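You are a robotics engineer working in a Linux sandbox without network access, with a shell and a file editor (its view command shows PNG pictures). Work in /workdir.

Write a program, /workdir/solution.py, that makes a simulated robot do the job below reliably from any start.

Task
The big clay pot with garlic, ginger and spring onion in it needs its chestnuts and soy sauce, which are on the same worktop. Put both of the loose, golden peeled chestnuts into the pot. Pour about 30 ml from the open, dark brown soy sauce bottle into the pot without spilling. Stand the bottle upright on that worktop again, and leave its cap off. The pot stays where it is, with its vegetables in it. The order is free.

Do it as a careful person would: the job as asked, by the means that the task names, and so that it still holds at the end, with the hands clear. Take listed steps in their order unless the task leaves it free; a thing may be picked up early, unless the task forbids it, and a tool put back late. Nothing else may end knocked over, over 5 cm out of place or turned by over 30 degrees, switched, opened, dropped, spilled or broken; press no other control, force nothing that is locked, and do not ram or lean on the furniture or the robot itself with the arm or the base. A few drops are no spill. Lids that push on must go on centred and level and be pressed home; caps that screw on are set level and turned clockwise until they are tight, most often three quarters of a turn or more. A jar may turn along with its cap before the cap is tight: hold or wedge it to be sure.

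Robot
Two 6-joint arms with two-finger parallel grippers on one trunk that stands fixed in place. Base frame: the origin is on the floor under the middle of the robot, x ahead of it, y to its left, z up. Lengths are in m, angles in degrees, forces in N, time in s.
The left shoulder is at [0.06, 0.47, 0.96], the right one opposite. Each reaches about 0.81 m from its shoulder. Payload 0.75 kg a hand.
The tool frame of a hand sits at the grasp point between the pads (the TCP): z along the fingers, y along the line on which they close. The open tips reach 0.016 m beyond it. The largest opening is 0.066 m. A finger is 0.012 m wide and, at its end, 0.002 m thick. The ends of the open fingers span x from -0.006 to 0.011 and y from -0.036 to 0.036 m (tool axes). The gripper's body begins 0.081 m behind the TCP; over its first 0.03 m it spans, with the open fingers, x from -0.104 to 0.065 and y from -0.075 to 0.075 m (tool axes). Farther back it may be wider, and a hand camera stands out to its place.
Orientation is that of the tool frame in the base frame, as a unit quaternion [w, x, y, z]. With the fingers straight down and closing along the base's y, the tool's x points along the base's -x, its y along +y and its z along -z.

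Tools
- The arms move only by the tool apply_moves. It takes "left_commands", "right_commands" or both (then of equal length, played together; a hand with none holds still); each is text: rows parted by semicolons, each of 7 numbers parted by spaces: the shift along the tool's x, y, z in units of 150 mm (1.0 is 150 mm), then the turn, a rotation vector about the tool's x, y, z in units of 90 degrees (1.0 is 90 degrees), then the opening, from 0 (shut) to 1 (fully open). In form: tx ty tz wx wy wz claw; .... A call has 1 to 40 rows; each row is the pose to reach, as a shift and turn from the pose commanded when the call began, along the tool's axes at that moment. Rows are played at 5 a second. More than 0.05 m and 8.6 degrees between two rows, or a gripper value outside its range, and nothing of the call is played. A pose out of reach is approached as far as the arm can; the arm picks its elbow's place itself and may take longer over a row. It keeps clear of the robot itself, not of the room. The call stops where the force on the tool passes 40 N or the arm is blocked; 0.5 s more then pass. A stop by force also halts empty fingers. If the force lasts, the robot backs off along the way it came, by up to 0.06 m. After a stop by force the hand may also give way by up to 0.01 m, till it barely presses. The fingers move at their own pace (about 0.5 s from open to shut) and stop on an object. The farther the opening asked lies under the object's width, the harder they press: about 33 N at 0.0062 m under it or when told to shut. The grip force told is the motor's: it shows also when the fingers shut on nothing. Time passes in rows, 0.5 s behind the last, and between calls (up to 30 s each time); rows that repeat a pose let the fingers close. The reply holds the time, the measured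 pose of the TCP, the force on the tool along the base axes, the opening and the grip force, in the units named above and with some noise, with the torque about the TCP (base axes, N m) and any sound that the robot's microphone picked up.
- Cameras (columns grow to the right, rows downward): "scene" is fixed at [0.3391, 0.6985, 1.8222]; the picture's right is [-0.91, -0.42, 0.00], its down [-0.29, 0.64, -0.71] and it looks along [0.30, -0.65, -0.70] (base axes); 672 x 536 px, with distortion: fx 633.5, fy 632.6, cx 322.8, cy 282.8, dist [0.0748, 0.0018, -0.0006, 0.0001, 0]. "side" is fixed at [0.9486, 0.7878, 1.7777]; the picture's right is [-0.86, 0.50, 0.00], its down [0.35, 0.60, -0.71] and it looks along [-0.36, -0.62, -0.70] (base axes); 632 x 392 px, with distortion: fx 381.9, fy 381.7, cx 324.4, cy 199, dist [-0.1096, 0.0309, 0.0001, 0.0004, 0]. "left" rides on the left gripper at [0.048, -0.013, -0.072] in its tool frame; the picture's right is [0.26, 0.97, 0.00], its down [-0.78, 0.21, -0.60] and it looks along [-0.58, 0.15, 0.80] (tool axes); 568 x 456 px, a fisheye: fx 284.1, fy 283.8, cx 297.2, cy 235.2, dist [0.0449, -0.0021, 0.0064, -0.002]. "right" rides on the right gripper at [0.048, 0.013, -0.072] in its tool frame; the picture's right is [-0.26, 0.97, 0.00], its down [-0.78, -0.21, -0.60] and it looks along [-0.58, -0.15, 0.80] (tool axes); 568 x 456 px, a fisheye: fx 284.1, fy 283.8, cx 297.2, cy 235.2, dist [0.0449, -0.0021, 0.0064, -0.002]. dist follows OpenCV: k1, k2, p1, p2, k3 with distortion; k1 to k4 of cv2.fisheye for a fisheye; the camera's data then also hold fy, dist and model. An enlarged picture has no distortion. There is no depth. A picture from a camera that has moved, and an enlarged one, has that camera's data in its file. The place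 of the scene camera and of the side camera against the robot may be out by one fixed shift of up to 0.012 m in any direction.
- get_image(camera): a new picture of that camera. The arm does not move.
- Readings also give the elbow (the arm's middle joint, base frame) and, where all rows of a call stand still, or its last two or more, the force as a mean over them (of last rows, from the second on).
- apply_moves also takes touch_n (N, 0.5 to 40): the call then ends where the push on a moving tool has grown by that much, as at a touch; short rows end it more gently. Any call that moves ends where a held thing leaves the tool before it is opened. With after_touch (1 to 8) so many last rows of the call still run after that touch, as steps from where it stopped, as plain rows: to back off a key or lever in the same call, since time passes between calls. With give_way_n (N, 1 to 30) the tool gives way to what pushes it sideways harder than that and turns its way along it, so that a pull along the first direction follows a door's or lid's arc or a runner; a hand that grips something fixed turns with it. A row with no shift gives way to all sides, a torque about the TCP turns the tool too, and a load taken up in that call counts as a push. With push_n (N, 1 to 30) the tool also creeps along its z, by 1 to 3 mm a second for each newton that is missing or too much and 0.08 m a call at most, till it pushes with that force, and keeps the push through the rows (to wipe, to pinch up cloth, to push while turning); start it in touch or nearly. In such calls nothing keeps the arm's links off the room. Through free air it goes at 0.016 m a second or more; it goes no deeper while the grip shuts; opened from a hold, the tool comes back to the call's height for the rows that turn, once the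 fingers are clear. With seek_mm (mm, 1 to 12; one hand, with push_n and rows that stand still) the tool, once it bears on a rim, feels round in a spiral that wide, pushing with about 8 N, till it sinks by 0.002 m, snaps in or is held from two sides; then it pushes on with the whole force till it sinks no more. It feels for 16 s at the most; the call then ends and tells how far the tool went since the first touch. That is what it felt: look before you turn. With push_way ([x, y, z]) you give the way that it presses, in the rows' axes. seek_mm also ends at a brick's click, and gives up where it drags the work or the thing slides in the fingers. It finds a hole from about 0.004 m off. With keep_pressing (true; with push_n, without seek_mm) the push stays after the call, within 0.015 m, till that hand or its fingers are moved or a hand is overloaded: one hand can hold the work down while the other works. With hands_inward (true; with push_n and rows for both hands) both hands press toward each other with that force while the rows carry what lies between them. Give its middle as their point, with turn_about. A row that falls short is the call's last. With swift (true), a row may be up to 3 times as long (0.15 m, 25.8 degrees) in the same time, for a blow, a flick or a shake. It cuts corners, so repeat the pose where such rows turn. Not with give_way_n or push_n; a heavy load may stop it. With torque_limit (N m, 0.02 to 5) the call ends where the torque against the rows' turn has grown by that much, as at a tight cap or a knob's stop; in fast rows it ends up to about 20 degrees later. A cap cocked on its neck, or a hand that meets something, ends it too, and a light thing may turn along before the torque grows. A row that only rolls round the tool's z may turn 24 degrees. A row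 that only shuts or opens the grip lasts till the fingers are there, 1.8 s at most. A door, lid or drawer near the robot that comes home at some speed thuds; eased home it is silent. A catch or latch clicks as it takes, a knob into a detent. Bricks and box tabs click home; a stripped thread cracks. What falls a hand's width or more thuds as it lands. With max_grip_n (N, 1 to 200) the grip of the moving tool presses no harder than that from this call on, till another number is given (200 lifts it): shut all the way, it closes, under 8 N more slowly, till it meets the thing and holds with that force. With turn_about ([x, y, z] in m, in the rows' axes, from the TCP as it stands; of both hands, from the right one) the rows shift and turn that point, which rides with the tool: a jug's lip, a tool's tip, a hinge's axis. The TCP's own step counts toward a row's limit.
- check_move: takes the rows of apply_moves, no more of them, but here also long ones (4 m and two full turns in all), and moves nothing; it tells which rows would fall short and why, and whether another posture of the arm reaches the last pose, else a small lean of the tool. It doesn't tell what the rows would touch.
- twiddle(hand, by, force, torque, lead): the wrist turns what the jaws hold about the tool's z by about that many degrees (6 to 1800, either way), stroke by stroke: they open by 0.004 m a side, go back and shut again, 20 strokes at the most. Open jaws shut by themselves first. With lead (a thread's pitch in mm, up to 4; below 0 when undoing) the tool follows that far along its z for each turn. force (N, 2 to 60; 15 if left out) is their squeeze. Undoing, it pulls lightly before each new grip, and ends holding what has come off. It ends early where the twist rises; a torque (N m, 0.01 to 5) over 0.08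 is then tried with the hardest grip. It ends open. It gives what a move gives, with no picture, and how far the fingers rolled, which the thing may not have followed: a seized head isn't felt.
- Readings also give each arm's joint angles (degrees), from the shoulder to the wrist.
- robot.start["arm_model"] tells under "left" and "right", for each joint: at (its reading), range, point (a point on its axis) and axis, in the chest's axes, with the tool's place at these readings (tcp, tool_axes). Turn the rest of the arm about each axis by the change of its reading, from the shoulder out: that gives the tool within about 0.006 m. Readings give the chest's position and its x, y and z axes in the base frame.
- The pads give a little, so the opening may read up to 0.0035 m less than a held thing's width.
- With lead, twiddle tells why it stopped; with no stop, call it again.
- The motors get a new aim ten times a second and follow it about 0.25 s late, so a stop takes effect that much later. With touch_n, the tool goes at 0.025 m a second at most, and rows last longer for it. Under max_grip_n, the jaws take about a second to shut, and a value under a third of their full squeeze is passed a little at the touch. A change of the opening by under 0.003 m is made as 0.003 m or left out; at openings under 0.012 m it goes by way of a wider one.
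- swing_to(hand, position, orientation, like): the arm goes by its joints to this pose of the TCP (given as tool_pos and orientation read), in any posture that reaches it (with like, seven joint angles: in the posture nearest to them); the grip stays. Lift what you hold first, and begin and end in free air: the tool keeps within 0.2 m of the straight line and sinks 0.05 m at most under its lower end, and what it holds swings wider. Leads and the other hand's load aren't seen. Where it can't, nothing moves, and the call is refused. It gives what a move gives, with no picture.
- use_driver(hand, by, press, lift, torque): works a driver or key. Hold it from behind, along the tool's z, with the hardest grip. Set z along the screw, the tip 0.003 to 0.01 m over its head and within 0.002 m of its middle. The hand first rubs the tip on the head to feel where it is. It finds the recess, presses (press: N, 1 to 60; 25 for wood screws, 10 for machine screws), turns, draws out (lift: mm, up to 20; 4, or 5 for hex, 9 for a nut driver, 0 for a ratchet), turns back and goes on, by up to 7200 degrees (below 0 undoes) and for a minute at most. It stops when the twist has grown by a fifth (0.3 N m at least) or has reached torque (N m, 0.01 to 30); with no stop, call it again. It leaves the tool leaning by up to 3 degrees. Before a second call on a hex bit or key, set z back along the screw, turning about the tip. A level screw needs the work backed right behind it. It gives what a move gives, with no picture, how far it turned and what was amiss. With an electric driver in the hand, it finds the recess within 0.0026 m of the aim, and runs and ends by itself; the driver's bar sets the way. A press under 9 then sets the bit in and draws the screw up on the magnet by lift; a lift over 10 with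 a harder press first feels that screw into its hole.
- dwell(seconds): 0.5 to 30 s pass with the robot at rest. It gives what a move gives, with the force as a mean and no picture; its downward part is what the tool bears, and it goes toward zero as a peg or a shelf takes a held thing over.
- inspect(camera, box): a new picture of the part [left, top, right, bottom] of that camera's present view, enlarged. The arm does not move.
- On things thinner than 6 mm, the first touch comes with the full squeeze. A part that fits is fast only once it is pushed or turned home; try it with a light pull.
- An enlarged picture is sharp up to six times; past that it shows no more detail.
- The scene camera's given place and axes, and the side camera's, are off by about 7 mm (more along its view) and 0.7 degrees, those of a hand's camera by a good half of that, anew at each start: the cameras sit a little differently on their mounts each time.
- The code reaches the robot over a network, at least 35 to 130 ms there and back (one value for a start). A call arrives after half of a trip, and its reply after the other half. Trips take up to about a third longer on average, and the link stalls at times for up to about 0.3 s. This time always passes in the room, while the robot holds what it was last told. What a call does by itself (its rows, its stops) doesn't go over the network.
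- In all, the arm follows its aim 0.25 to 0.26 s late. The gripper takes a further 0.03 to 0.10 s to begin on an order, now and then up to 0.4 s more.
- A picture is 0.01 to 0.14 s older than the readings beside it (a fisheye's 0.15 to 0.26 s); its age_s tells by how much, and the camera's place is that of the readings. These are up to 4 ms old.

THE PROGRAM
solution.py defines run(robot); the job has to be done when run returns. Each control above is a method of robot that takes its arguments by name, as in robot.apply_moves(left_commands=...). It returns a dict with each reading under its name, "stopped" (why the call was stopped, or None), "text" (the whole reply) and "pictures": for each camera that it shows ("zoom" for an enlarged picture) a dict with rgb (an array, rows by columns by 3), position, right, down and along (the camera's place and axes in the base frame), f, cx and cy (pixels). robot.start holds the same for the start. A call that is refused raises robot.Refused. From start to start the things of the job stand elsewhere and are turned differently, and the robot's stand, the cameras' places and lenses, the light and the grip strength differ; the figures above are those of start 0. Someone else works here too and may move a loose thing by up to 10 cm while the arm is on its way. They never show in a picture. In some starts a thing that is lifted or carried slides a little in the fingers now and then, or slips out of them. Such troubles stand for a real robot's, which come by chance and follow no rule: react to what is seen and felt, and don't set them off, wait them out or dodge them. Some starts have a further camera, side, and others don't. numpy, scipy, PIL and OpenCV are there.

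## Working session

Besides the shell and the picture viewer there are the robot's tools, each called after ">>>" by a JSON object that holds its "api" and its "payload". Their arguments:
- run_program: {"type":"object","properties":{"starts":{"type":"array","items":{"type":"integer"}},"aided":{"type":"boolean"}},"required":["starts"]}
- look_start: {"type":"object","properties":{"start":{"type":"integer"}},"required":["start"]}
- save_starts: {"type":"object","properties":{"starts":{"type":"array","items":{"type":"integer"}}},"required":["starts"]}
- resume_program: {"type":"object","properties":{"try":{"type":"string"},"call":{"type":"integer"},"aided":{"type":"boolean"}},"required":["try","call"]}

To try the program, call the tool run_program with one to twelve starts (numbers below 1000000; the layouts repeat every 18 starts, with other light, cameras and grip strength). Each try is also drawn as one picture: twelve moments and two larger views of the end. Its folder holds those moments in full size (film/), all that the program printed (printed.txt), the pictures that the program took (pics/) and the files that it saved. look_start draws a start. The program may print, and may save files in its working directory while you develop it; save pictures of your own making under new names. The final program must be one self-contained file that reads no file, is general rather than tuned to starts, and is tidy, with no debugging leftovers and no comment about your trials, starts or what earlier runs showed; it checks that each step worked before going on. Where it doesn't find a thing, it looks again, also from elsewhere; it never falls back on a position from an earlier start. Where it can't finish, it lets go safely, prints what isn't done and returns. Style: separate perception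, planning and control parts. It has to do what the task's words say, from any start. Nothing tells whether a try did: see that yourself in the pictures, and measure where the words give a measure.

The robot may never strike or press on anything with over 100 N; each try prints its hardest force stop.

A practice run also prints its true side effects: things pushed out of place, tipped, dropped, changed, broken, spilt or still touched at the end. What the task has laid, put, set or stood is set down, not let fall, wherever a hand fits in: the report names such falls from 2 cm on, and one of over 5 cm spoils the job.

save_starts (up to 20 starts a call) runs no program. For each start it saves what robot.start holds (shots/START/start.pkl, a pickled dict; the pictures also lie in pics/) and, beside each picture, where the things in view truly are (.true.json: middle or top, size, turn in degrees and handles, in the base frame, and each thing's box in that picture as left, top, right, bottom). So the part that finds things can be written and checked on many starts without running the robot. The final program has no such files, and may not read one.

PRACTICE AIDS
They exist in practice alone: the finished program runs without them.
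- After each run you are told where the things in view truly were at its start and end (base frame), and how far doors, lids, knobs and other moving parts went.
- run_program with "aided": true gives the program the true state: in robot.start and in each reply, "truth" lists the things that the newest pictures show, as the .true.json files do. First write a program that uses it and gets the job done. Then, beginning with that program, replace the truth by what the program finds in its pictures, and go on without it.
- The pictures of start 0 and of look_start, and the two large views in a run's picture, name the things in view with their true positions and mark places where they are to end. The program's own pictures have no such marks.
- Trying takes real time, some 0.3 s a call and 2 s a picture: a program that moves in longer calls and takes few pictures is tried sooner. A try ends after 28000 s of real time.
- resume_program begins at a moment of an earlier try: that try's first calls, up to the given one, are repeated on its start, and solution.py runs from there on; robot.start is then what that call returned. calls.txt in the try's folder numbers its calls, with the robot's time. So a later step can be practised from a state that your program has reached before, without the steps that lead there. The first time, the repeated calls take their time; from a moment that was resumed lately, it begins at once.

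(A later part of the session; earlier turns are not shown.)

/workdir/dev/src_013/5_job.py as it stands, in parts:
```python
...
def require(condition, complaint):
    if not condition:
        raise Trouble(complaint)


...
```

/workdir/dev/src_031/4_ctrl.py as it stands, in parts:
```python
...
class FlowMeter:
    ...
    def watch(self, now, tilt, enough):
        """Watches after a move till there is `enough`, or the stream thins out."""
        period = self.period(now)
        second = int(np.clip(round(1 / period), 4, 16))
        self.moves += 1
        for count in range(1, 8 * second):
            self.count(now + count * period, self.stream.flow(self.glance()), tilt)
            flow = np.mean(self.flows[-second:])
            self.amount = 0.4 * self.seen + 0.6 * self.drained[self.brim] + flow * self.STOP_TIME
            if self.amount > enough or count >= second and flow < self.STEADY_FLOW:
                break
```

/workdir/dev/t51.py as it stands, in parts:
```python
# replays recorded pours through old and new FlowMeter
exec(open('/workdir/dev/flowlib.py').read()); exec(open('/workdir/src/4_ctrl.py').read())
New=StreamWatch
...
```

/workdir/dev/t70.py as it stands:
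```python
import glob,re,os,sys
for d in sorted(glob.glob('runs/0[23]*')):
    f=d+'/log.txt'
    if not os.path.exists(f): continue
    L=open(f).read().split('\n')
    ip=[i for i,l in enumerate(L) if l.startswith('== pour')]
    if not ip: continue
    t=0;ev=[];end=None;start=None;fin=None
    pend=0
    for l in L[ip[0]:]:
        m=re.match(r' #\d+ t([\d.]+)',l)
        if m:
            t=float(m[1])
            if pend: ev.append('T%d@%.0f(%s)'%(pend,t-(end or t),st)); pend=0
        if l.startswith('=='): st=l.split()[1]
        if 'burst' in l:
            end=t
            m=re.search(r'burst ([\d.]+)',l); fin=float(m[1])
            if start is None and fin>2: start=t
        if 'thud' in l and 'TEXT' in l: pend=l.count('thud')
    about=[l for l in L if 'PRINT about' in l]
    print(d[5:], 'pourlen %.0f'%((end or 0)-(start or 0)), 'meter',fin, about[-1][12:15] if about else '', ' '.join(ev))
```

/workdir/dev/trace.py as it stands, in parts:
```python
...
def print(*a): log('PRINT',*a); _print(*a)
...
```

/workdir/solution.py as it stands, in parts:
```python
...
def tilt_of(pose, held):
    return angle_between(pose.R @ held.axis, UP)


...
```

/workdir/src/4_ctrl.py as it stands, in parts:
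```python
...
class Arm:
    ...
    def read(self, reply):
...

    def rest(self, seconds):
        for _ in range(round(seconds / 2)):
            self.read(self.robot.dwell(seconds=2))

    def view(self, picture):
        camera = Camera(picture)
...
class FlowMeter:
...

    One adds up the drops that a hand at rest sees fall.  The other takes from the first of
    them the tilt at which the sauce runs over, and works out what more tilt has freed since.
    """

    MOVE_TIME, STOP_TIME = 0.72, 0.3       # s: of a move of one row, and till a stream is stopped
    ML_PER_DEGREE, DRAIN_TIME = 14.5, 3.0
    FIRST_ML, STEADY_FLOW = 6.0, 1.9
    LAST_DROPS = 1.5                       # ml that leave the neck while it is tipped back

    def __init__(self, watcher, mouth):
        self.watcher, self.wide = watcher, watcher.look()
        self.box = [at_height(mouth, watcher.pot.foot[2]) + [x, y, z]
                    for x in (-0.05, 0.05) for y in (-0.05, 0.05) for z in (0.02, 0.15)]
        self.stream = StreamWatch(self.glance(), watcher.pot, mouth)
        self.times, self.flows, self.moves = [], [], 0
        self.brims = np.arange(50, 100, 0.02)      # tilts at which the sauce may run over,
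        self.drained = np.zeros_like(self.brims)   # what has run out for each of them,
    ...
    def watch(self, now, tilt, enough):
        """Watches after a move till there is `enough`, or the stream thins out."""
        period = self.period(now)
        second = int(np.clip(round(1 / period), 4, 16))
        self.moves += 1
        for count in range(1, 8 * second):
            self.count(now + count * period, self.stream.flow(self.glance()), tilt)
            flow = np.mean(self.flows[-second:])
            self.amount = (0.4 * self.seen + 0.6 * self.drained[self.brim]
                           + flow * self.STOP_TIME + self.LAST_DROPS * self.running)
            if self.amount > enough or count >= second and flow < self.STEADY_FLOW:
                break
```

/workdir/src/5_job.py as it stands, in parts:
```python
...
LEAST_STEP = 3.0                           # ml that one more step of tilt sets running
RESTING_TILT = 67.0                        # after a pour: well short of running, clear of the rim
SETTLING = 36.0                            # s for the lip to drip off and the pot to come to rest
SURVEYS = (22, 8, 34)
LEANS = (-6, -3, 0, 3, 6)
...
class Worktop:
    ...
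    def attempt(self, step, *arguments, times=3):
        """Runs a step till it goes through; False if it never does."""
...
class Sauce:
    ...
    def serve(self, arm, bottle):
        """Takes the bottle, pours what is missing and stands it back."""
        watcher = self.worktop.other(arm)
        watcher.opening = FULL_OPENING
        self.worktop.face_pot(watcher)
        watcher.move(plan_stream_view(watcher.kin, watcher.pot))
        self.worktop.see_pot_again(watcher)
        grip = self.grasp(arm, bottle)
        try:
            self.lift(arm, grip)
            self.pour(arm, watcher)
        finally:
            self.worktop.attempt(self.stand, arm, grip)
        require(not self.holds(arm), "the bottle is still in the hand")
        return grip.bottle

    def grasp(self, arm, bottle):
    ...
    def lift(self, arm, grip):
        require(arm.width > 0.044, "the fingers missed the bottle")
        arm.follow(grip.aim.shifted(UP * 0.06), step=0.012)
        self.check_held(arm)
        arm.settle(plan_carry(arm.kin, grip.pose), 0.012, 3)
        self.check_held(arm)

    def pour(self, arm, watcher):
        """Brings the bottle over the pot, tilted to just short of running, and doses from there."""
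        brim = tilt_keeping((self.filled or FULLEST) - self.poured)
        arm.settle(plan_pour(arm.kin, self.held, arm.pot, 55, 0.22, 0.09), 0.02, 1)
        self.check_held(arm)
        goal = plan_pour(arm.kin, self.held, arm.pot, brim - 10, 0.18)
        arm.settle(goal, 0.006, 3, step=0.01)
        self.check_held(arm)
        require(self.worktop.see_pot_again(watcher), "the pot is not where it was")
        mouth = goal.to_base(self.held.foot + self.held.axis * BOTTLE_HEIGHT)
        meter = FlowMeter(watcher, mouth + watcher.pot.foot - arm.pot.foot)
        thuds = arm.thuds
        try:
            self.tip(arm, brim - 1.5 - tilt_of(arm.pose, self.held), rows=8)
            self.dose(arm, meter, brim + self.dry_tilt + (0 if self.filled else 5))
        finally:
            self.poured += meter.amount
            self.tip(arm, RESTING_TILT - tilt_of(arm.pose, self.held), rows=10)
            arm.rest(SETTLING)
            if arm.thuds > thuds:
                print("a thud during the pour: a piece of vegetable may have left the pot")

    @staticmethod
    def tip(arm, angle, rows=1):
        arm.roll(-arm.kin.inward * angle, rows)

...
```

```bash
cd /workdir && grep -n "def pour" -A48 dev/src_029/5_job.py; python3 dev/t70.py | tail -110
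```

```text
388:    def pour(self, arm, watcher):
389-        """Brings the bottle over the pot, tilted to just short of running, and doses from there."""
390-        brim = tilt_keeping((self.filled or FULLEST) - self.poured)
391-        arm.settle(plan_pour(arm.kin, self.held, arm.pot, 55, 0.22, 0.09), 0.02, 1)
392-        self.check_held(arm)
393-        goal = plan_pour(arm.kin, self.held, arm.pot, brim - 10, 0.18)
394-        arm.settle(goal, 0.006, 3, step=0.01)
395-        self.check_held(arm)
396-        require(self.worktop.see_pot_again(watcher), "the pot is not where it was")
397-        mouth = goal.to_base(self.held.foot + self.held.axis * BOTTLE_HEIGHT)
398-        meter = FlowMeter(watcher, mouth + watcher.pot.foot - arm.pot.foot)
399-        try:
400-            self.tip(arm, brim - 1.5 - tilt_of(arm.pose, self.held), rows=8)
401-            self.dose(arm, meter, brim + self.dry_tilt + (0 if self.filled else 5))
402-        finally:
403-            self.poured += meter.amount
404-            self.tip(arm, -8)
405-
406-    @staticmethod
407-    def tip(arm, angle, rows=1):
408-        arm.roll(-arm.kin.inward * angle, rows)
409-
410-    def dose(self, arm, meter, steepest):
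411-        """Tilts on in small steps, to keep a thin stream running till there is enough."""
412-        missing = DOSE - self.poured
413-        for _ in range(40):
414-            tilt = tilt_of(arm.pose, self.held)
415-            meter.watch(arm.reply["t"], tilt, missing)
416-            if meter.amount > missing:
417-                return
418-            if tilt > steepest and not meter.running:
419-                break
420-            self.tip(arm, 0.5)
421-        self.dry_tilt += 1.5
422-        raise Trouble("it is not seen to run")
423-
424-    def stand(self, arm, grip):
425-        """Brings the bottle back upright to where it stood, lets go and draws the hand off."""
426-        if self.holds(arm) and tilt_of(arm.pose, self.held) > 55:
427-            arm.settle(plan_pour(arm.kin, self.held, arm.pot, 50, 0.23, 0.09), 0.02, 1)
428-        away = arm.pose.p - grip.pose.p
429-        if self.holds(arm) and (away[2] > 0.11 or np.linalg.norm(away[:2]) > 0.05):
430-            arm.settle(plan_carry(arm.kin, grip.pose), 0.02, 2)
431-            self.see_held(arm)
432-            arm.settle(plan_stand(arm.kin, self.held, grip).shifted(UP * 0.055), 0.01, 1)
433-        if self.holds(arm):
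434-            self.see_held(arm)
435-            down = plan_stand(arm.kin, self.held, grip)
436-            if arm.pose.p[2] > down.p[2] + 0.03:
025_start1001 pourlen 9 meter 30.1 29  
025_start1002 pourlen 14 meter 30.6 38  
025_start1003 pourlen 10 meter 20.7 40  
025_start1004 pourlen 15 meter 30.2 31  
026_start1005 pourlen 16 meter 30.6 30  
026_start1006 pourlen 14 meter 31.0 29  
026_start1007 pourlen 13 meter 30.1 28  
026_start1008 pourlen 10 meter 30.0 30  
026_start1009 pourlen 109 meter 8.8 34  
026_start1010 pourlen 12 meter 30.9 27  
026_start1011 pourlen 14 meter 31.9 31  
026_start1022 pourlen 9 meter 30.1 27  
027_start2000 pourlen 0 meter None 30  
027_start2001 pourlen 0 meter None 30  
027_start2002 pourlen 0 meter None 30  
027_start2003 pourlen 0 meter None 29  
027_start2004 pourlen 0 meter None 30  
027_start2005 pourlen 0 meter None 30  
027_start2006 pourlen 0 meter None 30  
027_start2007 pourlen 0 meter None 30  
027_start2008 pourlen 0 meter None 30  
027_start2009 pourlen 0 meter None 30  
027_start2010 pourlen 0 meter None 30  
027_start2011 pourlen 0 meter None 30  
028_start2012 pourlen 0 meter None 30  
028_start2013 pourlen 0 meter None 30  
028_start2014 pourlen 0 meter None 30  
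028_start2015 pourlen 0 meter None 30  
028_start2016 pourlen 0 meter None 30  
028_start2017 pourlen 0 meter None 30  
028_start2018 pourlen 0 meter None 30  
028_start2019 pourlen 0 meter None 30  
028_start2020 pourlen 0 meter None 30  
028_start2021 pourlen 0 meter None 31  
028_start2022 pourlen 0 meter None 30  
029_start2024 pourlen 14 meter 30.6 35  T1@1(pour)
029_start2035 pourlen 13 meter 30.0 25  
029_start2037 pourlen 12 meter 30.1 35  
029_start2042 pourlen 11 meter 31.4 31  
029_start2055 pourlen 14 meter 30.1 32  T1@7(stand) T1@21(stand)
029_start2073 pourlen 12 meter 30.1 32  
031_start4000 pourlen 3 meter 7.9 34  
031_start4001 pourlen 3 meter 8.8 31  
031_start4002 pourlen 3 meter 7.9 33  
031_start4003 pourlen 4 meter 8.4 26  
031_start4005 pourlen 2 meter 9.1 34  T1@53(stand)
031_start4006 pourlen 2 meter 6.9 24  
031_start4007 pourlen 2 meter 9.0 29  
031_start4008 pourlen 4 meter 8.8 26  
031_start4018 pourlen 4 meter 6.5 32  
031_start4019 pourlen 2 meter 12.8 24  
031_start4020 pourlen 3 meter 8.9 38  
031_start4021 pourlen 3 meter 13.1 28  
032_start4021 pourlen 12 meter 30.1 28  
032_start4039 pourlen 87 meter 9.0 33  
032_start4040 pourlen 10 meter 31.9 32  T1@1(pour) T1@4(stand)
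032_start4041 pourlen 9 meter 30.1 26  
032_start4042 pourlen 15 meter 30.3 30  
032_start4043 pourlen 78 meter 9.9 30  T3@4(stand) T1@7(stand)
032_start4044 pourlen 11 meter 30.1 31  T2@5(stand)
032_start4045 pourlen 9 meter 30.1 28  
032_start4046 pourlen 11 meter 30.7 27  T1@5(stand)
032_start4047 pourlen 13 meter 31.4 27  
032_start4048 pourlen 13 meter 31.9 34  T1@11(stand)
032_start4049 pourlen 11 meter 30.0 25  T1@8(stand)
035_start4105 pourlen 2 meter 13.3  
035_start4107 pourlen 2 meter 14.4  
035_start4108 pourlen 4 meter 9.9  
035_start4109 pourlen 3 meter 13.6  
035_start4110 pourlen 5 meter 10.6  
035_start4111 pourlen 2 meter 8.7  
035_start4112 pourlen 3 meter 14.8  T1@16(pour)
035_start4113 pourlen 2 meter 14.9  
035_start4114 pourlen 4 meter 8.7  
035_start4115 pourlen 2 meter 12.7  T1@13(pour)
035_start4116 pourlen 4 meter 10.6  
035_start4120 pourlen 3 meter 11.3  
036_start4108 pourlen 1 meter 8.7  
036_start4115 pourlen 1 meter 4.8  
037_start5004 pourlen 10 meter 30.0 26  
037_start5005 pourlen 125 meter 6.4 32  T1@46(stand)
037_start5006 pourlen 11 meter 30.8 28  
037_start5007 pourlen 10 meter 30.1 32  
037_start5008 pourlen 11 meter 30.2 31  T1@31(pour)
037_start5009 pourlen 9 meter 30.1 29  T1@50(stand)
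037_start5010 pourlen 12 meter 30.0 29  
037_start5011 pourlen 8 meter 30.1 28  
037_start5012 pourlen 8 meter 30.3 31  
037_start5013 pourlen 8 meter 30.1 30  
037_start5014 pourlen 10 meter 30.2 27  
037_start5015 pourlen 14 meter 30.2 29  
038_start4105 pourlen 4 meter 10.2  
038_start4108 pourlen 4 meter 11.4  
038_start4113 pourlen 2 meter 9.2  
038_start4116 pourlen 3 meter 11.5  
039_start5016 pourlen 12 meter 30.0 29  T1@50(pour)
039_start5017 pourlen 12 meter 31.8 32  
039_start5018 pourlen 13 meter 33.7 32  
039_start5019 pourlen 11 meter 30.6 27  
039_start5020 pourlen 12 meter 30.2 30  
039_start5021 pourlen 11 meter 30.2 27  T1@50(pour)
039_start5022 pourlen 14 meter 30.0 31  
039_start5023 pourlen 12 meter 30.1 30  
039_start5024 pourlen 11 meter 30.2 30  
039_start5025 pourlen 13 meter 30.3 34  T2@49(pour)
039_start5026 pourlen 11 meter 30.6 27  
039_start5027 pourlen 10 meter 30.1 27  
```

```bash
cd /workdir && cp -r src dev/src_040 && python3 - <<'EOF'
import re
p='src/4_ctrl.py'; s=open(p).read()
s=s.replace('''    LAST_DROPS = 1.5                       # ml that leave the neck while it is tipped back
''','')
s=s.replace('''            self.amount = (0.4 * self.seen + 0.6 * self.drained[self.brim]
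                           + flow * self.STOP_TIME + self.LAST_DROPS * self.running)
''','''            self.amount = 0.4 * self.seen + 0.6 * self.drained[self.brim] + flow * self.STOP_TIME
''')
s=s.replace('''    def rest(self, seconds):
        for _ in range(round(seconds / 2)):
            self.read(self.robot.dwell(seconds=2))

''','')
open(p,'w').write(s)
p='src/5_job.py'; s=open(p).read()
s=s.replace('''RESTING_TILT = 67.0                        # after a pour: well short of running, clear of the rim
SETTLING = 36.0                            # s for the lip to drip off and the pot to come to rest
''','''TIP_BACK = 8.0                             # degrees that end the stream
''')
s=s.replace('''        thuds = arm.thuds
        try:
            self.tip(arm, brim - 1.5''','''        try:
            self.tip(arm, brim - 1.5''')
s=s.replace('''            self.tip(arm, RESTING_TILT - tilt_of(arm.pose, self.held), rows=10)
            arm.rest(SETTLING)
            if arm.thuds > thuds:
                print("a thud during the pour: a piece of vegetable may have left the pot")
''','''            self.tip(arm, -TIP_BACK, rows=3)
''')
s=s.replace('''        grip = self.grasp(arm, bottle)
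        try:
            self.lift(arm, grip)
            self.pour(arm, watcher)
        finally:
            self.worktop.attempt(self.stand, arm, grip)
        require(''','''        grip, thuds = self.grasp(arm, bottle), arm.thuds
        try:
            self.lift(arm, grip)
            self.pour(arm, watcher)
        finally:
            self.worktop.attempt(self.stand, arm, grip)
        if arm.thuds > thuds:
            print("a thud was heard around the pour: a piece of vegetable may have left the pot")
        require(''')
open(p,'w').write(s)
EOF
diff -r dev/src_040 src; ./mk.sh; grep -n "rest(\|RESTING\|SETTLING\|LAST_DROPS" solution.py; python3 -m pyflakes solution.py 2>/dev/null; awk 'length>100' solution.py | head
```

```text
diff -r dev/src_040/4_ctrl.py src/4_ctrl.py
142,145d141
<     def rest(self, seconds):
<         for _ in range(round(seconds / 2)):
<             self.read(self.robot.dwell(seconds=2))
< 
189d184
<     LAST_DROPS = 1.5                       # ml that leave the neck while it is tipped back
237,238c232
<             self.amount = (0.4 * self.seen + 0.6 * self.drained[self.brim]
<                            + flow * self.STOP_TIME + self.LAST_DROPS * self.running)
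---
>             self.amount = 0.4 * self.seen + 0.6 * self.drained[self.brim] + flow * self.STOP_TIME
diff -r dev/src_040/5_job.py src/5_job.py
8,9c8
< RESTING_TILT = 67.0                        # after a pour: well short of running, clear of the rim
< SETTLING = 36.0                            # s for the lip to drip off and the pot to come to rest
---
> TIP_BACK = 8.0                             # degrees that end the stream
345c344
<         grip = self.grasp(arm, bottle)
---
>         grip, thuds = self.grasp(arm, bottle), arm.thuds
350a350,351
>         if arm.thuds > thuds:
>             print("a thud was heard around the pour: a piece of vegetable may have left the pot")
416d416
<         thuds = arm.thuds
422,425c422
<             self.tip(arm, RESTING_TILT - tilt_of(arm.pose, self.held), rows=10)
<             arm.rest(SETTLING)
<             if arm.thuds > thuds:
<                 print("a thud during the pour: a piece of vegetable may have left the pot")
---
>             self.tip(arm, -TIP_BACK, rows=3)
```

>>> {"api": "run_program", "payload": {"starts": [6012,6013,6014,6015,6016,6017,6018,6019,6020,6021,6022,6023]}}

```text
start 6012: the program ran to its end; ended at 311 s after 473 calls; force stops 0; side effects: none; picture: runs/041_start6012/film.png
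truly, at the start (base frame, m): peeled chestnut middle [0.57, 0.232, 0.921], turned 56.0 degrees; clay pot middle [0.62, -0.08, 0.965], turned 180.0 degrees; peeled chestnut middle [0.637, 0.15, 0.921], turned 43.0 degrees; soy sauce bottle middle [0.661, -0.32, 1.004], turned -67.0 degrees; sink unit worktop top [0.808, -0.067, 0.91], turned -90.0 degrees; spring onion piece middle [0.557, -0.083, 0.926], turned -113.0 degrees; spring onion piece middle [0.568, -0.072, 0.927], turned -107.0 degrees; ginger slice middle [0.57, -0.049, 0.924], turned 180.0 degrees; spring onion piece middle [0.585, -0.063, 0.928], turned 61.0 degrees; garlic clove middle [0.576, -0.025, 0.926], turned 111.0 degrees
truly, at the end (base frame, m): peeled chestnut middle [0.661, -0.078, 0.938], turned -146.0 degrees; clay pot middle [0.62, -0.08, 0.965], turned 180.0 degrees; peeled chestnut middle [0.635, -0.055, 0.937], turned -157.0 degrees; soy sauce bottle middle [0.664, -0.312, 1.004], turned -64.0 degrees; sink unit worktop top [0.808, -0.067, 0.91], turned -90.0 degrees; spring onion piece middle [0.558, -0.083, 0.924], turned -95.0 degrees; garlic clove middle [0.556, -0.045, 0.929], turned -177.0 degrees; spring onion piece middle [0.579, -0.097, 0.93], turned -158.0 degrees; spring onion piece middle [0.57, -0.071, 0.925], turned 85.0 degrees; ginger slice middle [0.58, -0.068, 0.928], turned 29.0 degrees; ginger slice middle [0.602, -0.127, 0.923], turned -35.0 degrees; spring onion piece middle [0.6, -0.1, 0.925], turned 23.0 degrees; spring onion piece middle [0.59, -0.025, 0.926], turned 19.0 degrees
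truly, parts that move: front left burner knob turns from 0 (shut) to 270 (open) degrees: 0 at the start, 0 to 0 on the way, 0 at the end; kettle switch turns from 0 (shut) to 14 (open) degrees: 0 at the start, 0 to 0 on the way, 0 at the end; kettle lid turns from 0 (shut) to 82 (open) degrees: -0 at the start, -0 to -0 on the way, -0 at the end
sauce: the bottle slid down in the fingers
about 30 ml of sauce poured
Done.

start 6013: the program ran to its end; ended at 197 s after 380 calls; force stops 0; side effects: none; picture: runs/041_start6013/film.png
truly, at the start (base frame, m): peeled chestnut middle [0.634, 0.285, 0.921], turned 86.0 degrees; clay pot middle [0.629, 0.032, 0.965], turned 170.0 degrees; peeled chestnut middle [0.571, 0.323, 0.921], turned -150.0 degrees; soy sauce bottle middle [0.533, -0.24, 1.004], turned 81.0 degrees; sink unit worktop top [0.808, 0.033, 0.91], turned -90.0 degrees; rear left burner knob middle [0.413, -0.521, 0.866], turned to 0.0 degrees (shut 0.0, open 270.0); front left burner knob middle [0.413, -0.404, 0.866], turned to 0.0 degrees (shut 0.0, open 270.0); oven dial middle [0.413, -0.658, 0.866], turned to 0.0 degrees (shut 0.0, open 270.0); medium burner cap middle [0.598, -0.428, 0.918], turned -180.0 degrees
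truly, at the end (base frame, m): peeled chestnut middle [0.619, 0.006, 0.932], turned 99.0 degrees; clay pot middle [0.629, 0.032, 0.965], turned 170.0 degrees; peeled chestnut middle [0.638, 0.039, 0.932], turned 172.0 degrees; soy sauce bottle middle [0.535, -0.238, 1.004], turned 81.0 degrees; sink unit worktop top [0.808, 0.033, 0.91], turned -90.0 degrees; rear left burner knob middle [0.413, -0.521, 0.866], turned to 0.0 degrees (shut 0.0, open 270.0); front left burner knob middle [0.413, -0.404, 0.866], turned to 0.0 degrees (shut 0.0, open 270.0); oven dial middle [0.413, -0.658, 0.866], turned to 0.0 degrees (shut 0.0, open 270.0); medium burner cap middle [0.598, -0.428, 0.918], turned -180.0 degrees
truly, parts that move: rear left burner knob turns from 0 (shut) to 270 (open) degrees: 0 at the start, 0 to 0 on the way, 0 at the end; front left burner knob turns from 0 (shut) to 270 (open) degrees: 0 at the start, 0 to 0 on the way, 0 at the end; oven dial turns from 0 (shut) to 270 (open) degrees: 0 at the start, 0 to 0 on the way, 0 at the end
about 27 ml of sauce poured
Done.

start 6014: the program ran to its end; ended at 254 s after 362 calls; force stops 0; side effects: none; picture: runs/041_start6014/film.png
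truly, at the start (base frame, m): peeled chestnut middle [0.613, 0.232, 0.921], turned 166.0 degrees; clay pot middle [0.636, -0.081, 0.965], turned -6.0 degrees; peeled chestnut middle [0.611, 0.18, 0.921], turned 98.0 degrees; soy sauce bottle middle [0.617, -0.33, 1.004], turned -175.0 degrees; sink unit worktop top [0.808, -0.067, 0.91], turned -90.0 degrees; front left burner knob middle [0.413, -0.504, 0.866], turned to 0.0 degrees (shut 0.0, open 270.0); rear left burner knob middle [0.413, -0.621, 0.866], turned to 0.0 degrees (shut 0.0, open 270.0); medium burner cap middle [0.598, -0.528, 0.918], turned -180.0 degrees; oven dial middle [0.413, -0.758, 0.866], turned to 0.0 degrees (shut 0.0, open 270.0)
truly, at the end (base frame, m): peeled chestnut middle [0.668, -0.089, 0.933], turned 74.0 degrees; clay pot middle [0.636, -0.081, 0.965], turned -6.0 degrees; peeled chestnut middle [0.641, -0.047, 0.931], turned -180.0 degrees; soy sauce bottle middle [0.623, -0.329, 1.004], turned -179.0 degrees; sink unit worktop top [0.808, -0.067, 0.91], turned -90.0 degrees; front left burner knob middle [0.413, -0.504, 0.866], turned to 0.0 degrees (shut 0.0, open 270.0); rear left burner knob middle [0.413, -0.621, 0.866], turned to 0.0 degrees (shut 0.0, open 270.0); medium burner cap middle [0.598, -0.528, 0.918], turned -180.0 degrees; oven dial middle [0.413, -0.758, 0.866], turned to 0.0 degrees (shut 0.0, open 270.0)
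truly, parts that move: front left burner knob turns from 0 (shut) to 270 (open) degrees: 0 at the start, 0 to 0 on the way, 0 at the end; rear left burner knob turns from 0 (shut) to 270 (open) degrees: 0 at the start, 0 to 0 on the way, 0 at the end; oven dial turns from 0 (shut) to 270 (open) degrees: 0 at the start, 0 to 0 on the way, 0 at the end; kettle switch turns from 0 (shut) to 14 (open) degrees: 0 at the start, 0 to 0 on the way, 0 at the end
about 32 ml of sauce poured
Done.

start 6015: the program ran to its end; ended at 189 s after 381 calls; force stops 0; side effects: none; picture: runs/041_start6015/film.png
truly, at the start (base frame, m): peeled chestnut middle [0.65, 0.319, 0.921], turned -70.0 degrees; clay pot middle [0.632, 0.061, 0.965], turned 174.0 degrees; peeled chestnut middle [0.514, 0.337, 0.921], turned -139.0 degrees; soy sauce bottle middle [0.669, -0.192, 1.004], turned -157.0 degrees; sink unit worktop top [0.808, 0.033, 0.91], turned -90.0 degrees; rear left burner knob middle [0.413, -0.521, 0.866], turned to 0.0 degrees (shut 0.0, open 270.0); front left burner knob middle [0.413, -0.404, 0.866], turned to 0.0 degrees (shut 0.0, open 270.0); oven dial middle [0.413, -0.658, 0.866], turned to 0.0 degrees (shut 0.0, open 270.0); medium burner cap middle [0.598, -0.428, 0.918], turned -180.0 degrees
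truly, at the end (base frame, m): peeled chestnut middle [0.668, 0.08, 0.94], turned -37.0 degrees; clay pot middle [0.632, 0.061, 0.965], turned 174.0 degrees; peeled chestnut middle [0.623, 0.032, 0.932], turned 177.0 degrees; soy sauce bottle middle [0.672, -0.19, 1.004], turned -161.0 degrees; sink unit worktop top [0.808, 0.033, 0.91], turned -90.0 degrees; rear left burner knob middle [0.413, -0.521, 0.866], turned to 0.0 degrees (shut 0.0, open 270.0); front left burner knob middle [0.413, -0.404, 0.866], turned to 0.0 degrees (shut 0.0, open 270.0); oven dial middle [0.413, -0.658, 0.866], turned to 0.0 degrees (shut 0.0, open 270.0); medium burner cap middle [0.598, -0.428, 0.918], turned -180.0 degrees
truly, parts that move: rear left burner knob turns from 0 (shut) to 270 (open) degrees: 0 at the start, 0 to 0 on the way, 0 at the end; front left burner knob turns from 0 (shut) to 270 (open) degrees: 0 at the start, 0 to 0 on the way, 0 at the end; oven dial turns from 0 (shut) to 270 (open) degrees: 0 at the start, 0 to 0 on the way, 0 at the end; kettle switch turns from 0 (shut) to 14 (open) degrees: 0 at the start, 0 to 0 on the way, 0 at the end; kettle lid turns from 0 (shut) to 82 (open) degrees: -0 at the start, -0 to -0 on the way, -0 at the end
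a thud was heard around the pour: a piece of vegetable may have left the pot
about 30 ml of sauce poured
Done.

start 6016: the program ran to its end; ended at 269 s after 361 calls; force stops 2, the hardest at 40 N; side effects: none; picture: runs/041_start6016/film.png
truly, at the start (base frame, m): peeled chestnut middle [0.575, 0.329, 0.921], turned 51.0 degrees; clay pot middle [0.62, 0.02, 0.965], turned 180.0 degrees; peeled chestnut middle [0.658, 0.301, 0.921], turned -107.0 degrees; soy sauce bottle middle [0.559, -0.244, 1.004], turned -115.0 degrees; sink unit worktop top [0.808, 0.033, 0.91], turned -90.0 degrees; rear left burner knob middle [0.413, -0.521, 0.866], turned to 0.0 degrees (shut 0.0, open 270.0); front left burner knob middle [0.413, -0.404, 0.866], turned to 0.0 degrees (shut 0.0, open 270.0); oven dial middle [0.413, -0.658, 0.866], turned to 0.0 degrees (shut 0.0, open 270.0); medium burner cap middle [0.598, -0.428, 0.918], turned -180.0 degrees; garlic clove middle [0.576, 0.076, 0.926], turned 111.0 degrees; ginger slice middle [0.57, 0.051, 0.924], turned 180.0 degrees; ginger slice middle [0.607, 0.109, 0.935], turned 169.0 degrees; spring onion piece middle [0.557, 0.017, 0.926], turned -113.0 degrees; spring onion piece middle [0.568, 0.028, 0.927], turned -107.0 degrees; spring onion piece middle [0.607, 0.09, 0.931], turned 5.0 degrees; spring onion piece middle [0.585, 0.037, 0.928], turned 61.0 degrees
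truly, at the end (base frame, m): peeled chestnut middle [0.659, 0.035, 0.94], turned 20.0 degrees; clay pot middle [0.62, 0.02, 0.965], turned 180.0 degrees; peeled chestnut middle [0.62, -0.011, 0.932], turned -134.0 degrees; soy sauce bottle middle [0.557, -0.232, 1.004], turned -118.0 degrees; sink unit worktop top [0.808, 0.033, 0.91], turned -90.0 degrees; rear left burner knob middle [0.413, -0.521, 0.866], turned to 0.0 degrees (shut 0.0, open 270.0); front left burner knob middle [0.413, -0.404, 0.866], turned to 0.0 degrees (shut 0.0, open 270.0); oven dial middle [0.413, -0.658, 0.866], turned to 0.0 degrees (shut 0.0, open 270.0); medium burner cap middle [0.598, -0.428, 0.918], turned -180.0 degrees; spring onion piece middle [0.558, 0.072, 0.927], turned -129.0 degrees; spring onion piece middle [0.566, 0.067, 0.931], turned 49.0 degrees; spring onion piece middle [0.557, 0.027, 0.925], turned -77.0 degrees; ginger slice middle [0.572, 0.043, 0.923], turned 174.0 degrees; spring onion piece middle [0.578, 0.037, 0.929], turned 96.0 degrees; spring onion piece middle [0.565, 0.02, 0.927], turned -88.0 degrees; garlic clove middle [0.584, 0.06, 0.925], turned 145.0 degrees
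truly, parts that move: rear left burner knob turns from 0 (shut) to 270 (open) degrees: 0 at the start, 0 to 0 on the way, 0 at the end; front left burner knob turns from 0 (shut) to 270 (open) degrees: 0 at the start, 0 to 0 on the way, 0 at the end; oven dial turns from 0 (shut) to 270 (open) degrees: 0 at the start, 0 to 0 on the way, 0 at the end; kettle switch turns from 0 (shut) to 14 (open) degrees: 0 at the start, 0 to 0 on the way, 0 at the end
sauce: the right arm stopped in row 6 (right hand): the held thing left the tool; the commanded pose is now the measured one
sauce: the bottle is not where the hand is going
about 32 ml of sauce poured
Done.

start 6017: the program ran to its end; ended at 194 s after 247 calls; force stops 0; side effects: none; picture: runs/041_start6017/film.png
truly, at the start (base frame, m): peeled chestnut middle [0.535, 0.253, 0.921], turned 109.0 degrees; clay pot middle [0.62, 0.02, 0.965], turned 180.0 degrees; peeled chestnut middle [0.553, 0.325, 0.921], turned 29.0 degrees; soy sauce bottle middle [0.683, -0.241, 1.004], turned -110.0 degrees; sink unit worktop top [0.808, 0.033, 0.91], turned -90.0 degrees; rear left burner knob middle [0.413, -0.521, 0.866], turned to 0.0 degrees (shut 0.0, open 270.0); front left burner knob middle [0.413, -0.404, 0.866], turned to 0.0 degrees (shut 0.0, open 270.0); oven dial middle [0.413, -0.658, 0.866], turned to 0.0 degrees (shut 0.0, open 270.0); medium burner cap middle [0.598, -0.428, 0.918], turned -180.0 degrees
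truly, at the end (base frame, m): peeled chestnut middle [0.623, -0.011, 0.933], turned 95.0 degrees; clay pot middle [0.62, 0.02, 0.965], turned 180.0 degrees; peeled chestnut middle [0.663, 0.028, 0.938], turned 8.0 degrees; soy sauce bottle middle [0.687, -0.241, 1.004], turned -110.0 degrees; sink unit worktop top [0.808, 0.033, 0.91], turned -90.0 degrees; rear left burner knob middle [0.413, -0.521, 0.866], turned to 0.0 degrees (shut 0.0, open 270.0); front left burner knob middle [0.413, -0.404, 0.866], turned to 0.0 degrees (shut 0.0, open 270.0); oven dial middle [0.413, -0.658, 0.866], turned to 0.0 degrees (shut 0.0, open 270.0); medium burner cap middle [0.598, -0.428, 0.918], turned -180.0 degrees
truly, parts that move: rear left burner knob turns from 0 (shut) to 270 (open) degrees: 0 at the start, 0 to 0 on the way, 0 at the end; front left burner knob turns from 0 (shut) to 270 (open) degrees: 0 at the start, 0 to 0 on the way, 0 at the end; oven dial turns from 0 (shut) to 270 (open) degrees: 0 at the start, 0 to 0 on the way, 0 at the end; kettle switch turns from 0 (shut) to 14 (open) degrees: 0 at the start, 0 to 0 on the way, 0 at the end; kettle lid turns from 0 (shut) to 82 (open) degrees: -0 at the start, -0 to -0 on the way, -0 at the end
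about 28 ml of sauce poured
Done.

start 6018: the program ran to its end; ended at 192 s after 432 calls; force stops 0; side effects: none; picture: runs/041_start6018/film.png
truly, at the start (base frame, m): peeled chestnut middle [0.542, 0.3, 0.921], turned -16.0 degrees; clay pot middle [0.62, 0.02, 0.965], turned 180.0 degrees; peeled chestnut middle [0.651, 0.276, 0.921], turned 65.0 degrees; soy sauce bottle middle [0.522, -0.208, 1.004], turned -3.0 degrees; sink unit worktop top [0.808, 0.033, 0.91], turned -90.0 degrees; rear left burner knob middle [0.413, -0.521, 0.866], turned to 0.0 degrees (shut 0.0, open 270.0); front left burner knob middle [0.413, -0.404, 0.866], turned to 0.0 degrees (shut 0.0, open 270.0); oven dial middle [0.413, -0.658, 0.866], turned to 0.0 degrees (shut 0.0, open 270.0); medium burner cap middle [0.598, -0.428, 0.918], turned -180.0 degrees; garlic clove middle [0.576, 0.076, 0.926], turned 111.0 degrees; ginger slice middle [0.57, 0.051, 0.924], turned 180.0 degrees; ginger slice middle [0.607, 0.109, 0.935], turned 169.0 degrees; spring onion piece middle [0.557, 0.017, 0.926], turned -113.0 degrees; spring onion piece middle [0.568, 0.028, 0.927], turned -107.0 degrees; spring onion piece middle [0.607, 0.09, 0.931], turned 5.0 degrees; spring onion piece middle [0.585, 0.037, 0.928], turned 61.0 degrees
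truly, at the end (base frame, m): peeled chestnut middle [0.647, 0.048, 0.935], turned -6.0 degrees; clay pot middle [0.62, 0.02, 0.965], turned -180.0 degrees; peeled chestnut middle [0.619, -0.008, 0.932], turned 55.0 degrees; soy sauce bottle middle [0.525, -0.207, 1.004], turned -3.0 degrees; sink unit worktop top [0.808, 0.033, 0.91], turned -90.0 degrees; rear left burner knob middle [0.413, -0.521, 0.866], turned to 0.0 degrees (shut 0.0, open 270.0); front left burner knob middle [0.413, -0.404, 0.866], turned to 0.0 degrees (shut 0.0, open 270.0); oven dial middle [0.413, -0.658, 0.866], turned to 0.0 degrees (shut 0.0, open 270.0); medium burner cap middle [0.598, -0.428, 0.918], turned -180.0 degrees; garlic clove middle [0.555, 0.069, 0.928], turned 151.0 degrees; spring onion piece middle [0.559, 0.057, 0.929], turned 23.0 degrees; ginger slice middle [0.575, 0.048, 0.928], turned -18.0 degrees; ginger slice middle [0.601, 0.098, 0.928], turned 145.0 degrees; spring onion piece middle [0.597, 0.077, 0.929], turned 20.0 degrees; rear right burner knob middle [0.413, -0.795, 0.866], turned to 0.0 degrees (shut 0.0, open 270.0); spring onion piece middle [0.578, 0.029, 0.925], turned 48.0 degrees
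truly, parts that move: rear left burner knob turns from 0 (shut) to 270 (open) degrees: 0 at the start, 0 to 0 on the way, 0 at the end; front left burner knob turns from 0 (shut) to 270 (open) degrees: 0 at the start, 0 to 0 on the way, 0 at the end; oven dial turns from 0 (shut) to 270 (open) degrees: 0 at the start, 0 to 0 on the way, 0 at the end; kettle switch turns from 0 (shut) to 14 (open) degrees: 0 at the start, 0 to 0 on the way, 0 at the end; rear right burner knob turns from 0 (shut) to 270 (open) degrees: 0 at the start, 0 to 0 on the way, 0 at the end
about 32 ml of sauce poured
Done.

start 6019: the program ran to its end; ended at 199 s after 469 calls; force stops 0; side effects: none; picture: runs/041_start6019/film.png
truly, at the start (base frame, m): peeled chestnut middle [0.6, 0.302, 0.921], turned 155.0 degrees; clay pot middle [0.62, 0.02, 0.965], turned 180.0 degrees; peeled chestnut middle [0.52, 0.289, 0.921], turned 154.0 degrees; soy sauce bottle middle [0.537, -0.219, 1.004], turned -74.0 degrees; sink unit worktop top [0.808, 0.033, 0.91], turned -90.0 degrees; rear left burner knob middle [0.413, -0.521, 0.866], turned to 0.0 degrees (shut 0.0, open 270.0); front left burner knob middle [0.413, -0.404, 0.866], turned to 0.0 degrees (shut 0.0, open 270.0); oven dial middle [0.413, -0.658, 0.866], turned to 0.0 degrees (shut 0.0, open 270.0); medium burner cap middle [0.598, -0.428, 0.918], turned -180.0 degrees; garlic clove middle [0.576, 0.076, 0.926], turned 111.0 degrees; ginger slice middle [0.57, 0.051, 0.924], turned 180.0 degrees; spring onion piece middle [0.557, 0.017, 0.926], turned -113.0 degrees; ginger slice middle [0.607, 0.109, 0.935], turned 169.0 degrees; spring onion piece middle [0.568, 0.028, 0.927], turned -107.0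 degrees; spring onion piece middle [0.607, 0.09, 0.931], turned 5.0 degrees; spring onion piece middle [0.585, 0.037, 0.928], turned 61.0 degrees
truly, at the end (base frame, m): peeled chestnut middle [0.626, -0.01, 0.933], turned 156.0 degrees; clay pot middle [0.62, 0.02, 0.965], turned 180.0 degrees; peeled chestnut middle [0.669, 0.034, 0.933], turned 126.0 degrees; soy sauce bottle middle [0.54, -0.218, 1.004], turned -74.0 degrees; sink unit worktop top [0.808, 0.033, 0.91], turned -90.0 degrees; rear left burner knob middle [0.413, -0.521, 0.866], turned to 0.0 degrees (shut 0.0, open 270.0); front left burner knob middle [0.413, -0.404, 0.866], turned to 0.0 degrees (shut 0.0, open 270.0); oven dial middle [0.413, -0.658, 0.866], turned to 0.0 degrees (shut 0.0, open 270.0); medium burner cap middle [0.598, -0.428, 0.918], turned -180.0 degrees; garlic clove middle [0.571, 0.093, 0.929], turned -135.0 degrees; ginger slice middle [0.548, 0.037, 0.925], turned 51.0 degrees; spring onion piece middle [0.57, 0.055, 0.934], turned -95.0 degrees; spring onion piece middle [0.59, 0.075, 0.929], turned 21.0 degrees; spring onion piece middle [0.564, 0.03, 0.928], turned -131.0 degrees; ginger slice middle [0.602, 0.095, 0.927], turned 134.0 degrees; spring onion piece middle [0.574, 0.024, 0.929], turned 49.0 degrees
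truly, parts that move: rear left burner knob turns from 0 (shut) to 270 (open) degrees: 0 at the start, 0 to 0 on the way, 0 at the end; front left burner knob turns from 0 (shut) to 270 (open) degrees: 0 at the start, 0 to 0 on the way, 0 at the end; oven dial turns from 0 (shut) to 270 (open) degrees: 0 at the start, 0 to 0 on the way, 0 at the end
about 33 ml of sauce poured
Done.

start 6020: the program ran to its end; ended at 195 s after 260 calls; force stops 0; side effects: none; picture: runs/041_start6020/film.png
truly, at the start (base frame, m): peeled chestnut middle [0.619, 0.352, 0.921], turned 167.0 degrees; clay pot middle [0.62, 0.07, 0.965], turned 180.0 degrees; peeled chestnut middle [0.556, 0.388, 0.921], turned -39.0 degrees; soy sauce bottle middle [0.638, -0.184, 1.004], turned -40.0 degrees; sink unit worktop top [0.808, 0.083, 0.91], turned -90.0 degrees; rear left burner knob middle [0.413, -0.471, 0.866], turned to 0.0 degrees (shut 0.0, open 270.0); front left burner knob middle [0.413, -0.354, 0.866], turned to 0.0 degrees (shut 0.0, open 270.0); oven dial middle [0.413, -0.608, 0.866], turned to 0.0 degrees (shut 0.0, open 270.0); medium burner cap middle [0.598, -0.378, 0.918], turned -180.0 degrees; rear right burner knob middle [0.413, -0.745, 0.866], turned to 0.0 degrees (shut 0.0, open 270.0)
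truly, at the end (base frame, m): peeled chestnut middle [0.62, 0.036, 0.932], turned 142.0 degrees; clay pot middle [0.62, 0.07, 0.965], turned 180.0 degrees; peeled chestnut middle [0.623, 0.073, 0.934], turned -169.0 degrees; soy sauce bottle middle [0.638, -0.181, 1.004], turned -41.0 degrees; sink unit worktop top [0.808, 0.083, 0.91], turned -90.0 degrees; rear left burner knob middle [0.413, -0.471, 0.866], turned to 0.0 degrees (shut 0.0, open 270.0); front left burner knob middle [0.413, -0.354, 0.866], turned to 0.0 degrees (shut 0.0, open 270.0); oven dial middle [0.413, -0.608, 0.866], turned to 0.0 degrees (shut 0.0, open 270.0); medium burner cap middle [0.598, -0.378, 0.918], turned -180.0 degrees; rear right burner knob middle [0.413, -0.745, 0.866], turned to 0.0 degrees (shut 0.0, open 270.0)
truly, parts that move: rear left burner knob turns from 0 (shut) to 270 (open) degrees: 0 at the start, 0 to 0 on the way, 0 at the end; front left burner knob turns from 0 (shut) to 270 (open) degrees: 0 at the start, 0 to 0 on the way, 0 at the end; oven dial turns from 0 (shut) to 270 (open) degrees: 0 at the start, 0 to 0 on the way, 0 at the end; rear right burner knob turns from 0 (shut) to 270 (open) degrees: 0 at the start, 0 to 0 on the way, 0 at the end; kettle switch turns from 0 (shut) to 14 (open) degrees: 0 at the start, 0 to 0 on the way, 0 at the end
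about 30 ml of sauce poured
Done.

start 6021: the program ran to its end; ended at 191 s after 273 calls; force stops 0; side effects: ginger slice was dropped, not set down; picture: runs/041_start6021/film.png
truly, at the start (base frame, m): peeled chestnut middle [0.563, 0.282, 0.921], turned 140.0 degrees; clay pot middle [0.62, 0.02, 0.965], turned 180.0 degrees; peeled chestnut middle [0.636, 0.303, 0.921], turned -25.0 degrees; soy sauce bottle middle [0.627, -0.248, 1.004], turned 7.0 degrees; sink unit worktop top [0.808, 0.033, 0.91], turned -90.0 degrees; rear left burner knob middle [0.413, -0.521, 0.866], turned to 0.0 degrees (shut 0.0, open 270.0); front left burner knob middle [0.413, -0.404, 0.866], turned to 0.0 degrees (shut 0.0, open 270.0); oven dial middle [0.413, -0.658, 0.866], turned to 0.0 degrees (shut 0.0, open 270.0); medium burner cap middle [0.598, -0.428, 0.918], turned -180.0 degrees
truly, at the end (base frame, m): peeled chestnut middle [0.634, 0.04, 0.933], turned 141.0 degrees; clay pot middle [0.62, 0.02, 0.965], turned 180.0 degrees; peeled chestnut middle [0.621, -0.012, 0.932], turned -38.0 degrees; soy sauce bottle middle [0.63, -0.245, 1.004], turned 9.0 degrees; sink unit worktop top [0.808, 0.033, 0.91], turned -90.0 degrees; rear left burner knob middle [0.413, -0.521, 0.866], turned to 0.0 degrees (shut 0.0, open 270.0); front left burner knob middle [0.413, -0.404, 0.866], turned to -0.0 degrees (shut 0.0, open 270.0); oven dial middle [0.413, -0.658, 0.866], turned to 0.0 degrees (shut 0.0, open 270.0); medium burner cap middle [0.598, -0.428, 0.918], turned -180.0 degrees; rear right burner knob middle [0.413, -0.795, 0.866], turned to 0.0 degrees (shut 0.0, open 270.0)
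truly, parts that move: rear left burner knob turns from 0 (shut) to 270 (open) degrees: 0 at the start, 0 to 0 on the way, 0 at the end; front left burner knob turns from 0 (shut) to 270 (open) degrees: 0 at the start, 0 to 0 on the way, -0 at the end; oven dial turns from 0 (shut) to 270 (open) degrees: 0 at the start, 0 to 0 on the way, 0 at the end; kettle switch turns from 0 (shut) to 14 (open) degrees: 0 at the start, 0 to 0 on the way, 0 at the end; rear right burner knob turns from 0 (shut) to 270 (open) degrees: 0 at the start, 0 to 0 on the way, 0 at the end
a thud was heard around the pour: a piece of vegetable may have left the pot
about 26 ml of sauce poured
Done.

start 6022: the program ran to its end; ended at 199 s after 424 calls; force stops 0; side effects: none; picture: runs/041_start6022/film.png
truly, at the start (base frame, m): peeled chestnut middle [0.601, 0.301, 0.921], turned -139.0 degrees; clay pot middle [0.62, 0.02, 0.965], turned 180.0 degrees; peeled chestnut middle [0.532, 0.288, 0.921], turned -31.0 degrees; soy sauce bottle middle [0.665, -0.223, 1.004], turned -154.0 degrees; sink unit worktop top [0.808, 0.033, 0.91], turned -90.0 degrees; rear left burner knob middle [0.413, -0.521, 0.866], turned to 0.0 degrees (shut 0.0, open 270.0); front left burner knob middle [0.413, -0.404, 0.866], turned to 0.0 degrees (shut 0.0, open 270.0); oven dial middle [0.413, -0.658, 0.866], turned to 0.0 degrees (shut 0.0, open 270.0); medium burner cap middle [0.598, -0.428, 0.918], turned -180.0 degrees
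truly, at the end (base frame, m): peeled chestnut middle [0.622, -0.015, 0.933], turned -163.0 degrees; clay pot middle [0.62, 0.02, 0.965], turned 180.0 degrees; peeled chestnut middle [0.649, 0.034, 0.935], turned -42.0 degrees; soy sauce bottle middle [0.671, -0.22, 1.004], turned -143.0 degrees; sink unit worktop top [0.808, 0.033, 0.91], turned -90.0 degrees; rear left burner knob middle [0.413, -0.521, 0.866], turned to 0.0 degrees (shut 0.0, open 270.0); front left burner knob middle [0.413, -0.404, 0.866], turned to 0.0 degrees (shut 0.0, open 270.0); oven dial middle [0.413, -0.658, 0.866], turned to 0.0 degrees (shut 0.0, open 270.0); medium burner cap middle [0.598, -0.428, 0.918], turned -180.0 degrees; rear right burner knob middle [0.413, -0.795, 0.866], turned to 0.0 degrees (shut 0.0, open 270.0)
truly, parts that move: rear left burner knob turns from 0 (shut) to 270 (open) degrees: 0 at the start, 0 to 0 on the way, 0 at the end; front left burner knob turns from 0 (shut) to 270 (open) degrees: 0 at the start, 0 to 0 on the way, 0 at the end; oven dial turns from 0 (shut) to 270 (open) degrees: 0 at the start, 0 to 0 on the way, 0 at the end; kettle switch turns from 0 (shut) to 14 (open) degrees: 0 at the start, 0 to 0 on the way, 0 at the end; rear right burner knob turns from 0 (shut) to 270 (open) degrees: 0 at the start, 0 to 0 on the way, 0 at the end
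about 30 ml of sauce poured
Done.

start 6023: the program ran to its end; ended at 183 s after 312 calls; force stops 0; side effects: none; picture: runs/041_start6023/film.png
truly, at the start (base frame, m): peeled chestnut middle [0.537, 0.271, 0.921], turned -154.0 degrees; clay pot middle [0.62, 0.02, 0.965], turned 180.0 degrees; peeled chestnut middle [0.647, 0.272, 0.921], turned -11.0 degrees; soy sauce bottle middle [0.608, -0.247, 1.004], turned -15.0 degrees; sink unit worktop top [0.808, 0.033, 0.91], turned -90.0 degrees; rear left burner knob middle [0.413, -0.521, 0.866], turned to 0.0 degrees (shut 0.0, open 270.0); front left burner knob middle [0.413, -0.404, 0.866], turned to 0.0 degrees (shut 0.0, open 270.0); oven dial middle [0.413, -0.658, 0.866], turned to 0.0 degrees (shut 0.0, open 270.0); medium burner cap middle [0.598, -0.428, 0.918], turned -180.0 degrees; garlic clove middle [0.576, 0.076, 0.926], turned 111.0 degrees; ginger slice middle [0.57, 0.051, 0.924], turned 180.0 degrees; spring onion piece middle [0.557, 0.017, 0.926], turned -113.0 degrees; ginger slice middle [0.607, 0.109, 0.935], turned 169.0 degrees; spring onion piece middle [0.568, 0.028, 0.927], turned -107.0 degrees; spring onion piece middle [0.607, 0.09, 0.931], turned 5.0 degrees; spring onion piece middle [0.585, 0.037, 0.928], turned 61.0 degrees
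truly, at the end (base frame, m): peeled chestnut middle [0.652, 0.021, 0.939], turned -171.0 degrees; clay pot middle [0.62, 0.02, 0.965], turned 180.0 degrees; peeled chestnut middle [0.624, -0.018, 0.934], turned -19.0 degrees; soy sauce bottle middle [0.611, -0.247, 1.004], turned -17.0 degrees; sink unit worktop top [0.808, 0.033, 0.91], turned -90.0 degrees; front left burner knob middle [0.413, -0.404, 0.866], turned to 0.0 degrees (shut 0.0, open 270.0); rear left burner knob middle [0.413, -0.521, 0.866], turned to 0.0 degrees (shut 0.0, open 270.0); oven dial middle [0.413, -0.658, 0.866], turned to 0.0 degrees (shut 0.0, open 270.0); medium burner cap middle [0.598, -0.428, 0.918], turned -180.0 degrees; spring onion piece middle [0.541, 0.019, 0.926], turned -75.0 degrees; garlic clove middle [0.575, 0.075, 0.926], turned 121.0 degrees; ginger slice middle [0.57, 0.051, 0.924], turned 180.0 degrees; spring onion piece middle [0.565, 0.029, 0.927], turned -109.0 degrees; ginger slice middle [0.607, 0.108, 0.934], turned 170.0 degrees; spring onion piece middle [0.581, 0.042, 0.928], turned 73.0 degrees; spring onion piece middle [0.607, 0.088, 0.93], turned 9.0 degrees
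truly, parts that move: rear left burner knob turns from 0 (shut) to 270 (open) degrees: 0 at the start, 0 to 0 on the way, 0 at the end; front left burner knob turns from 0 (shut) to 270 (open) degrees: 0 at the start, 0 to 0 on the way, 0 at the end; oven dial turns from 0 (shut) to 270 (open) degrees: 0 at the start, 0 to 0 on the way, 0 at the end; rear right burner knob turns from 0 (shut) to 270 (open) degrees: 0 at the start, 0 to 0 on the way, 0 at the end; kettle switch turns from 0 (shut) to 14 (open) degrees: 0 at the start, 0 to 0 on the way, 0 at the end
about 30 ml of sauce poured
Done.
```

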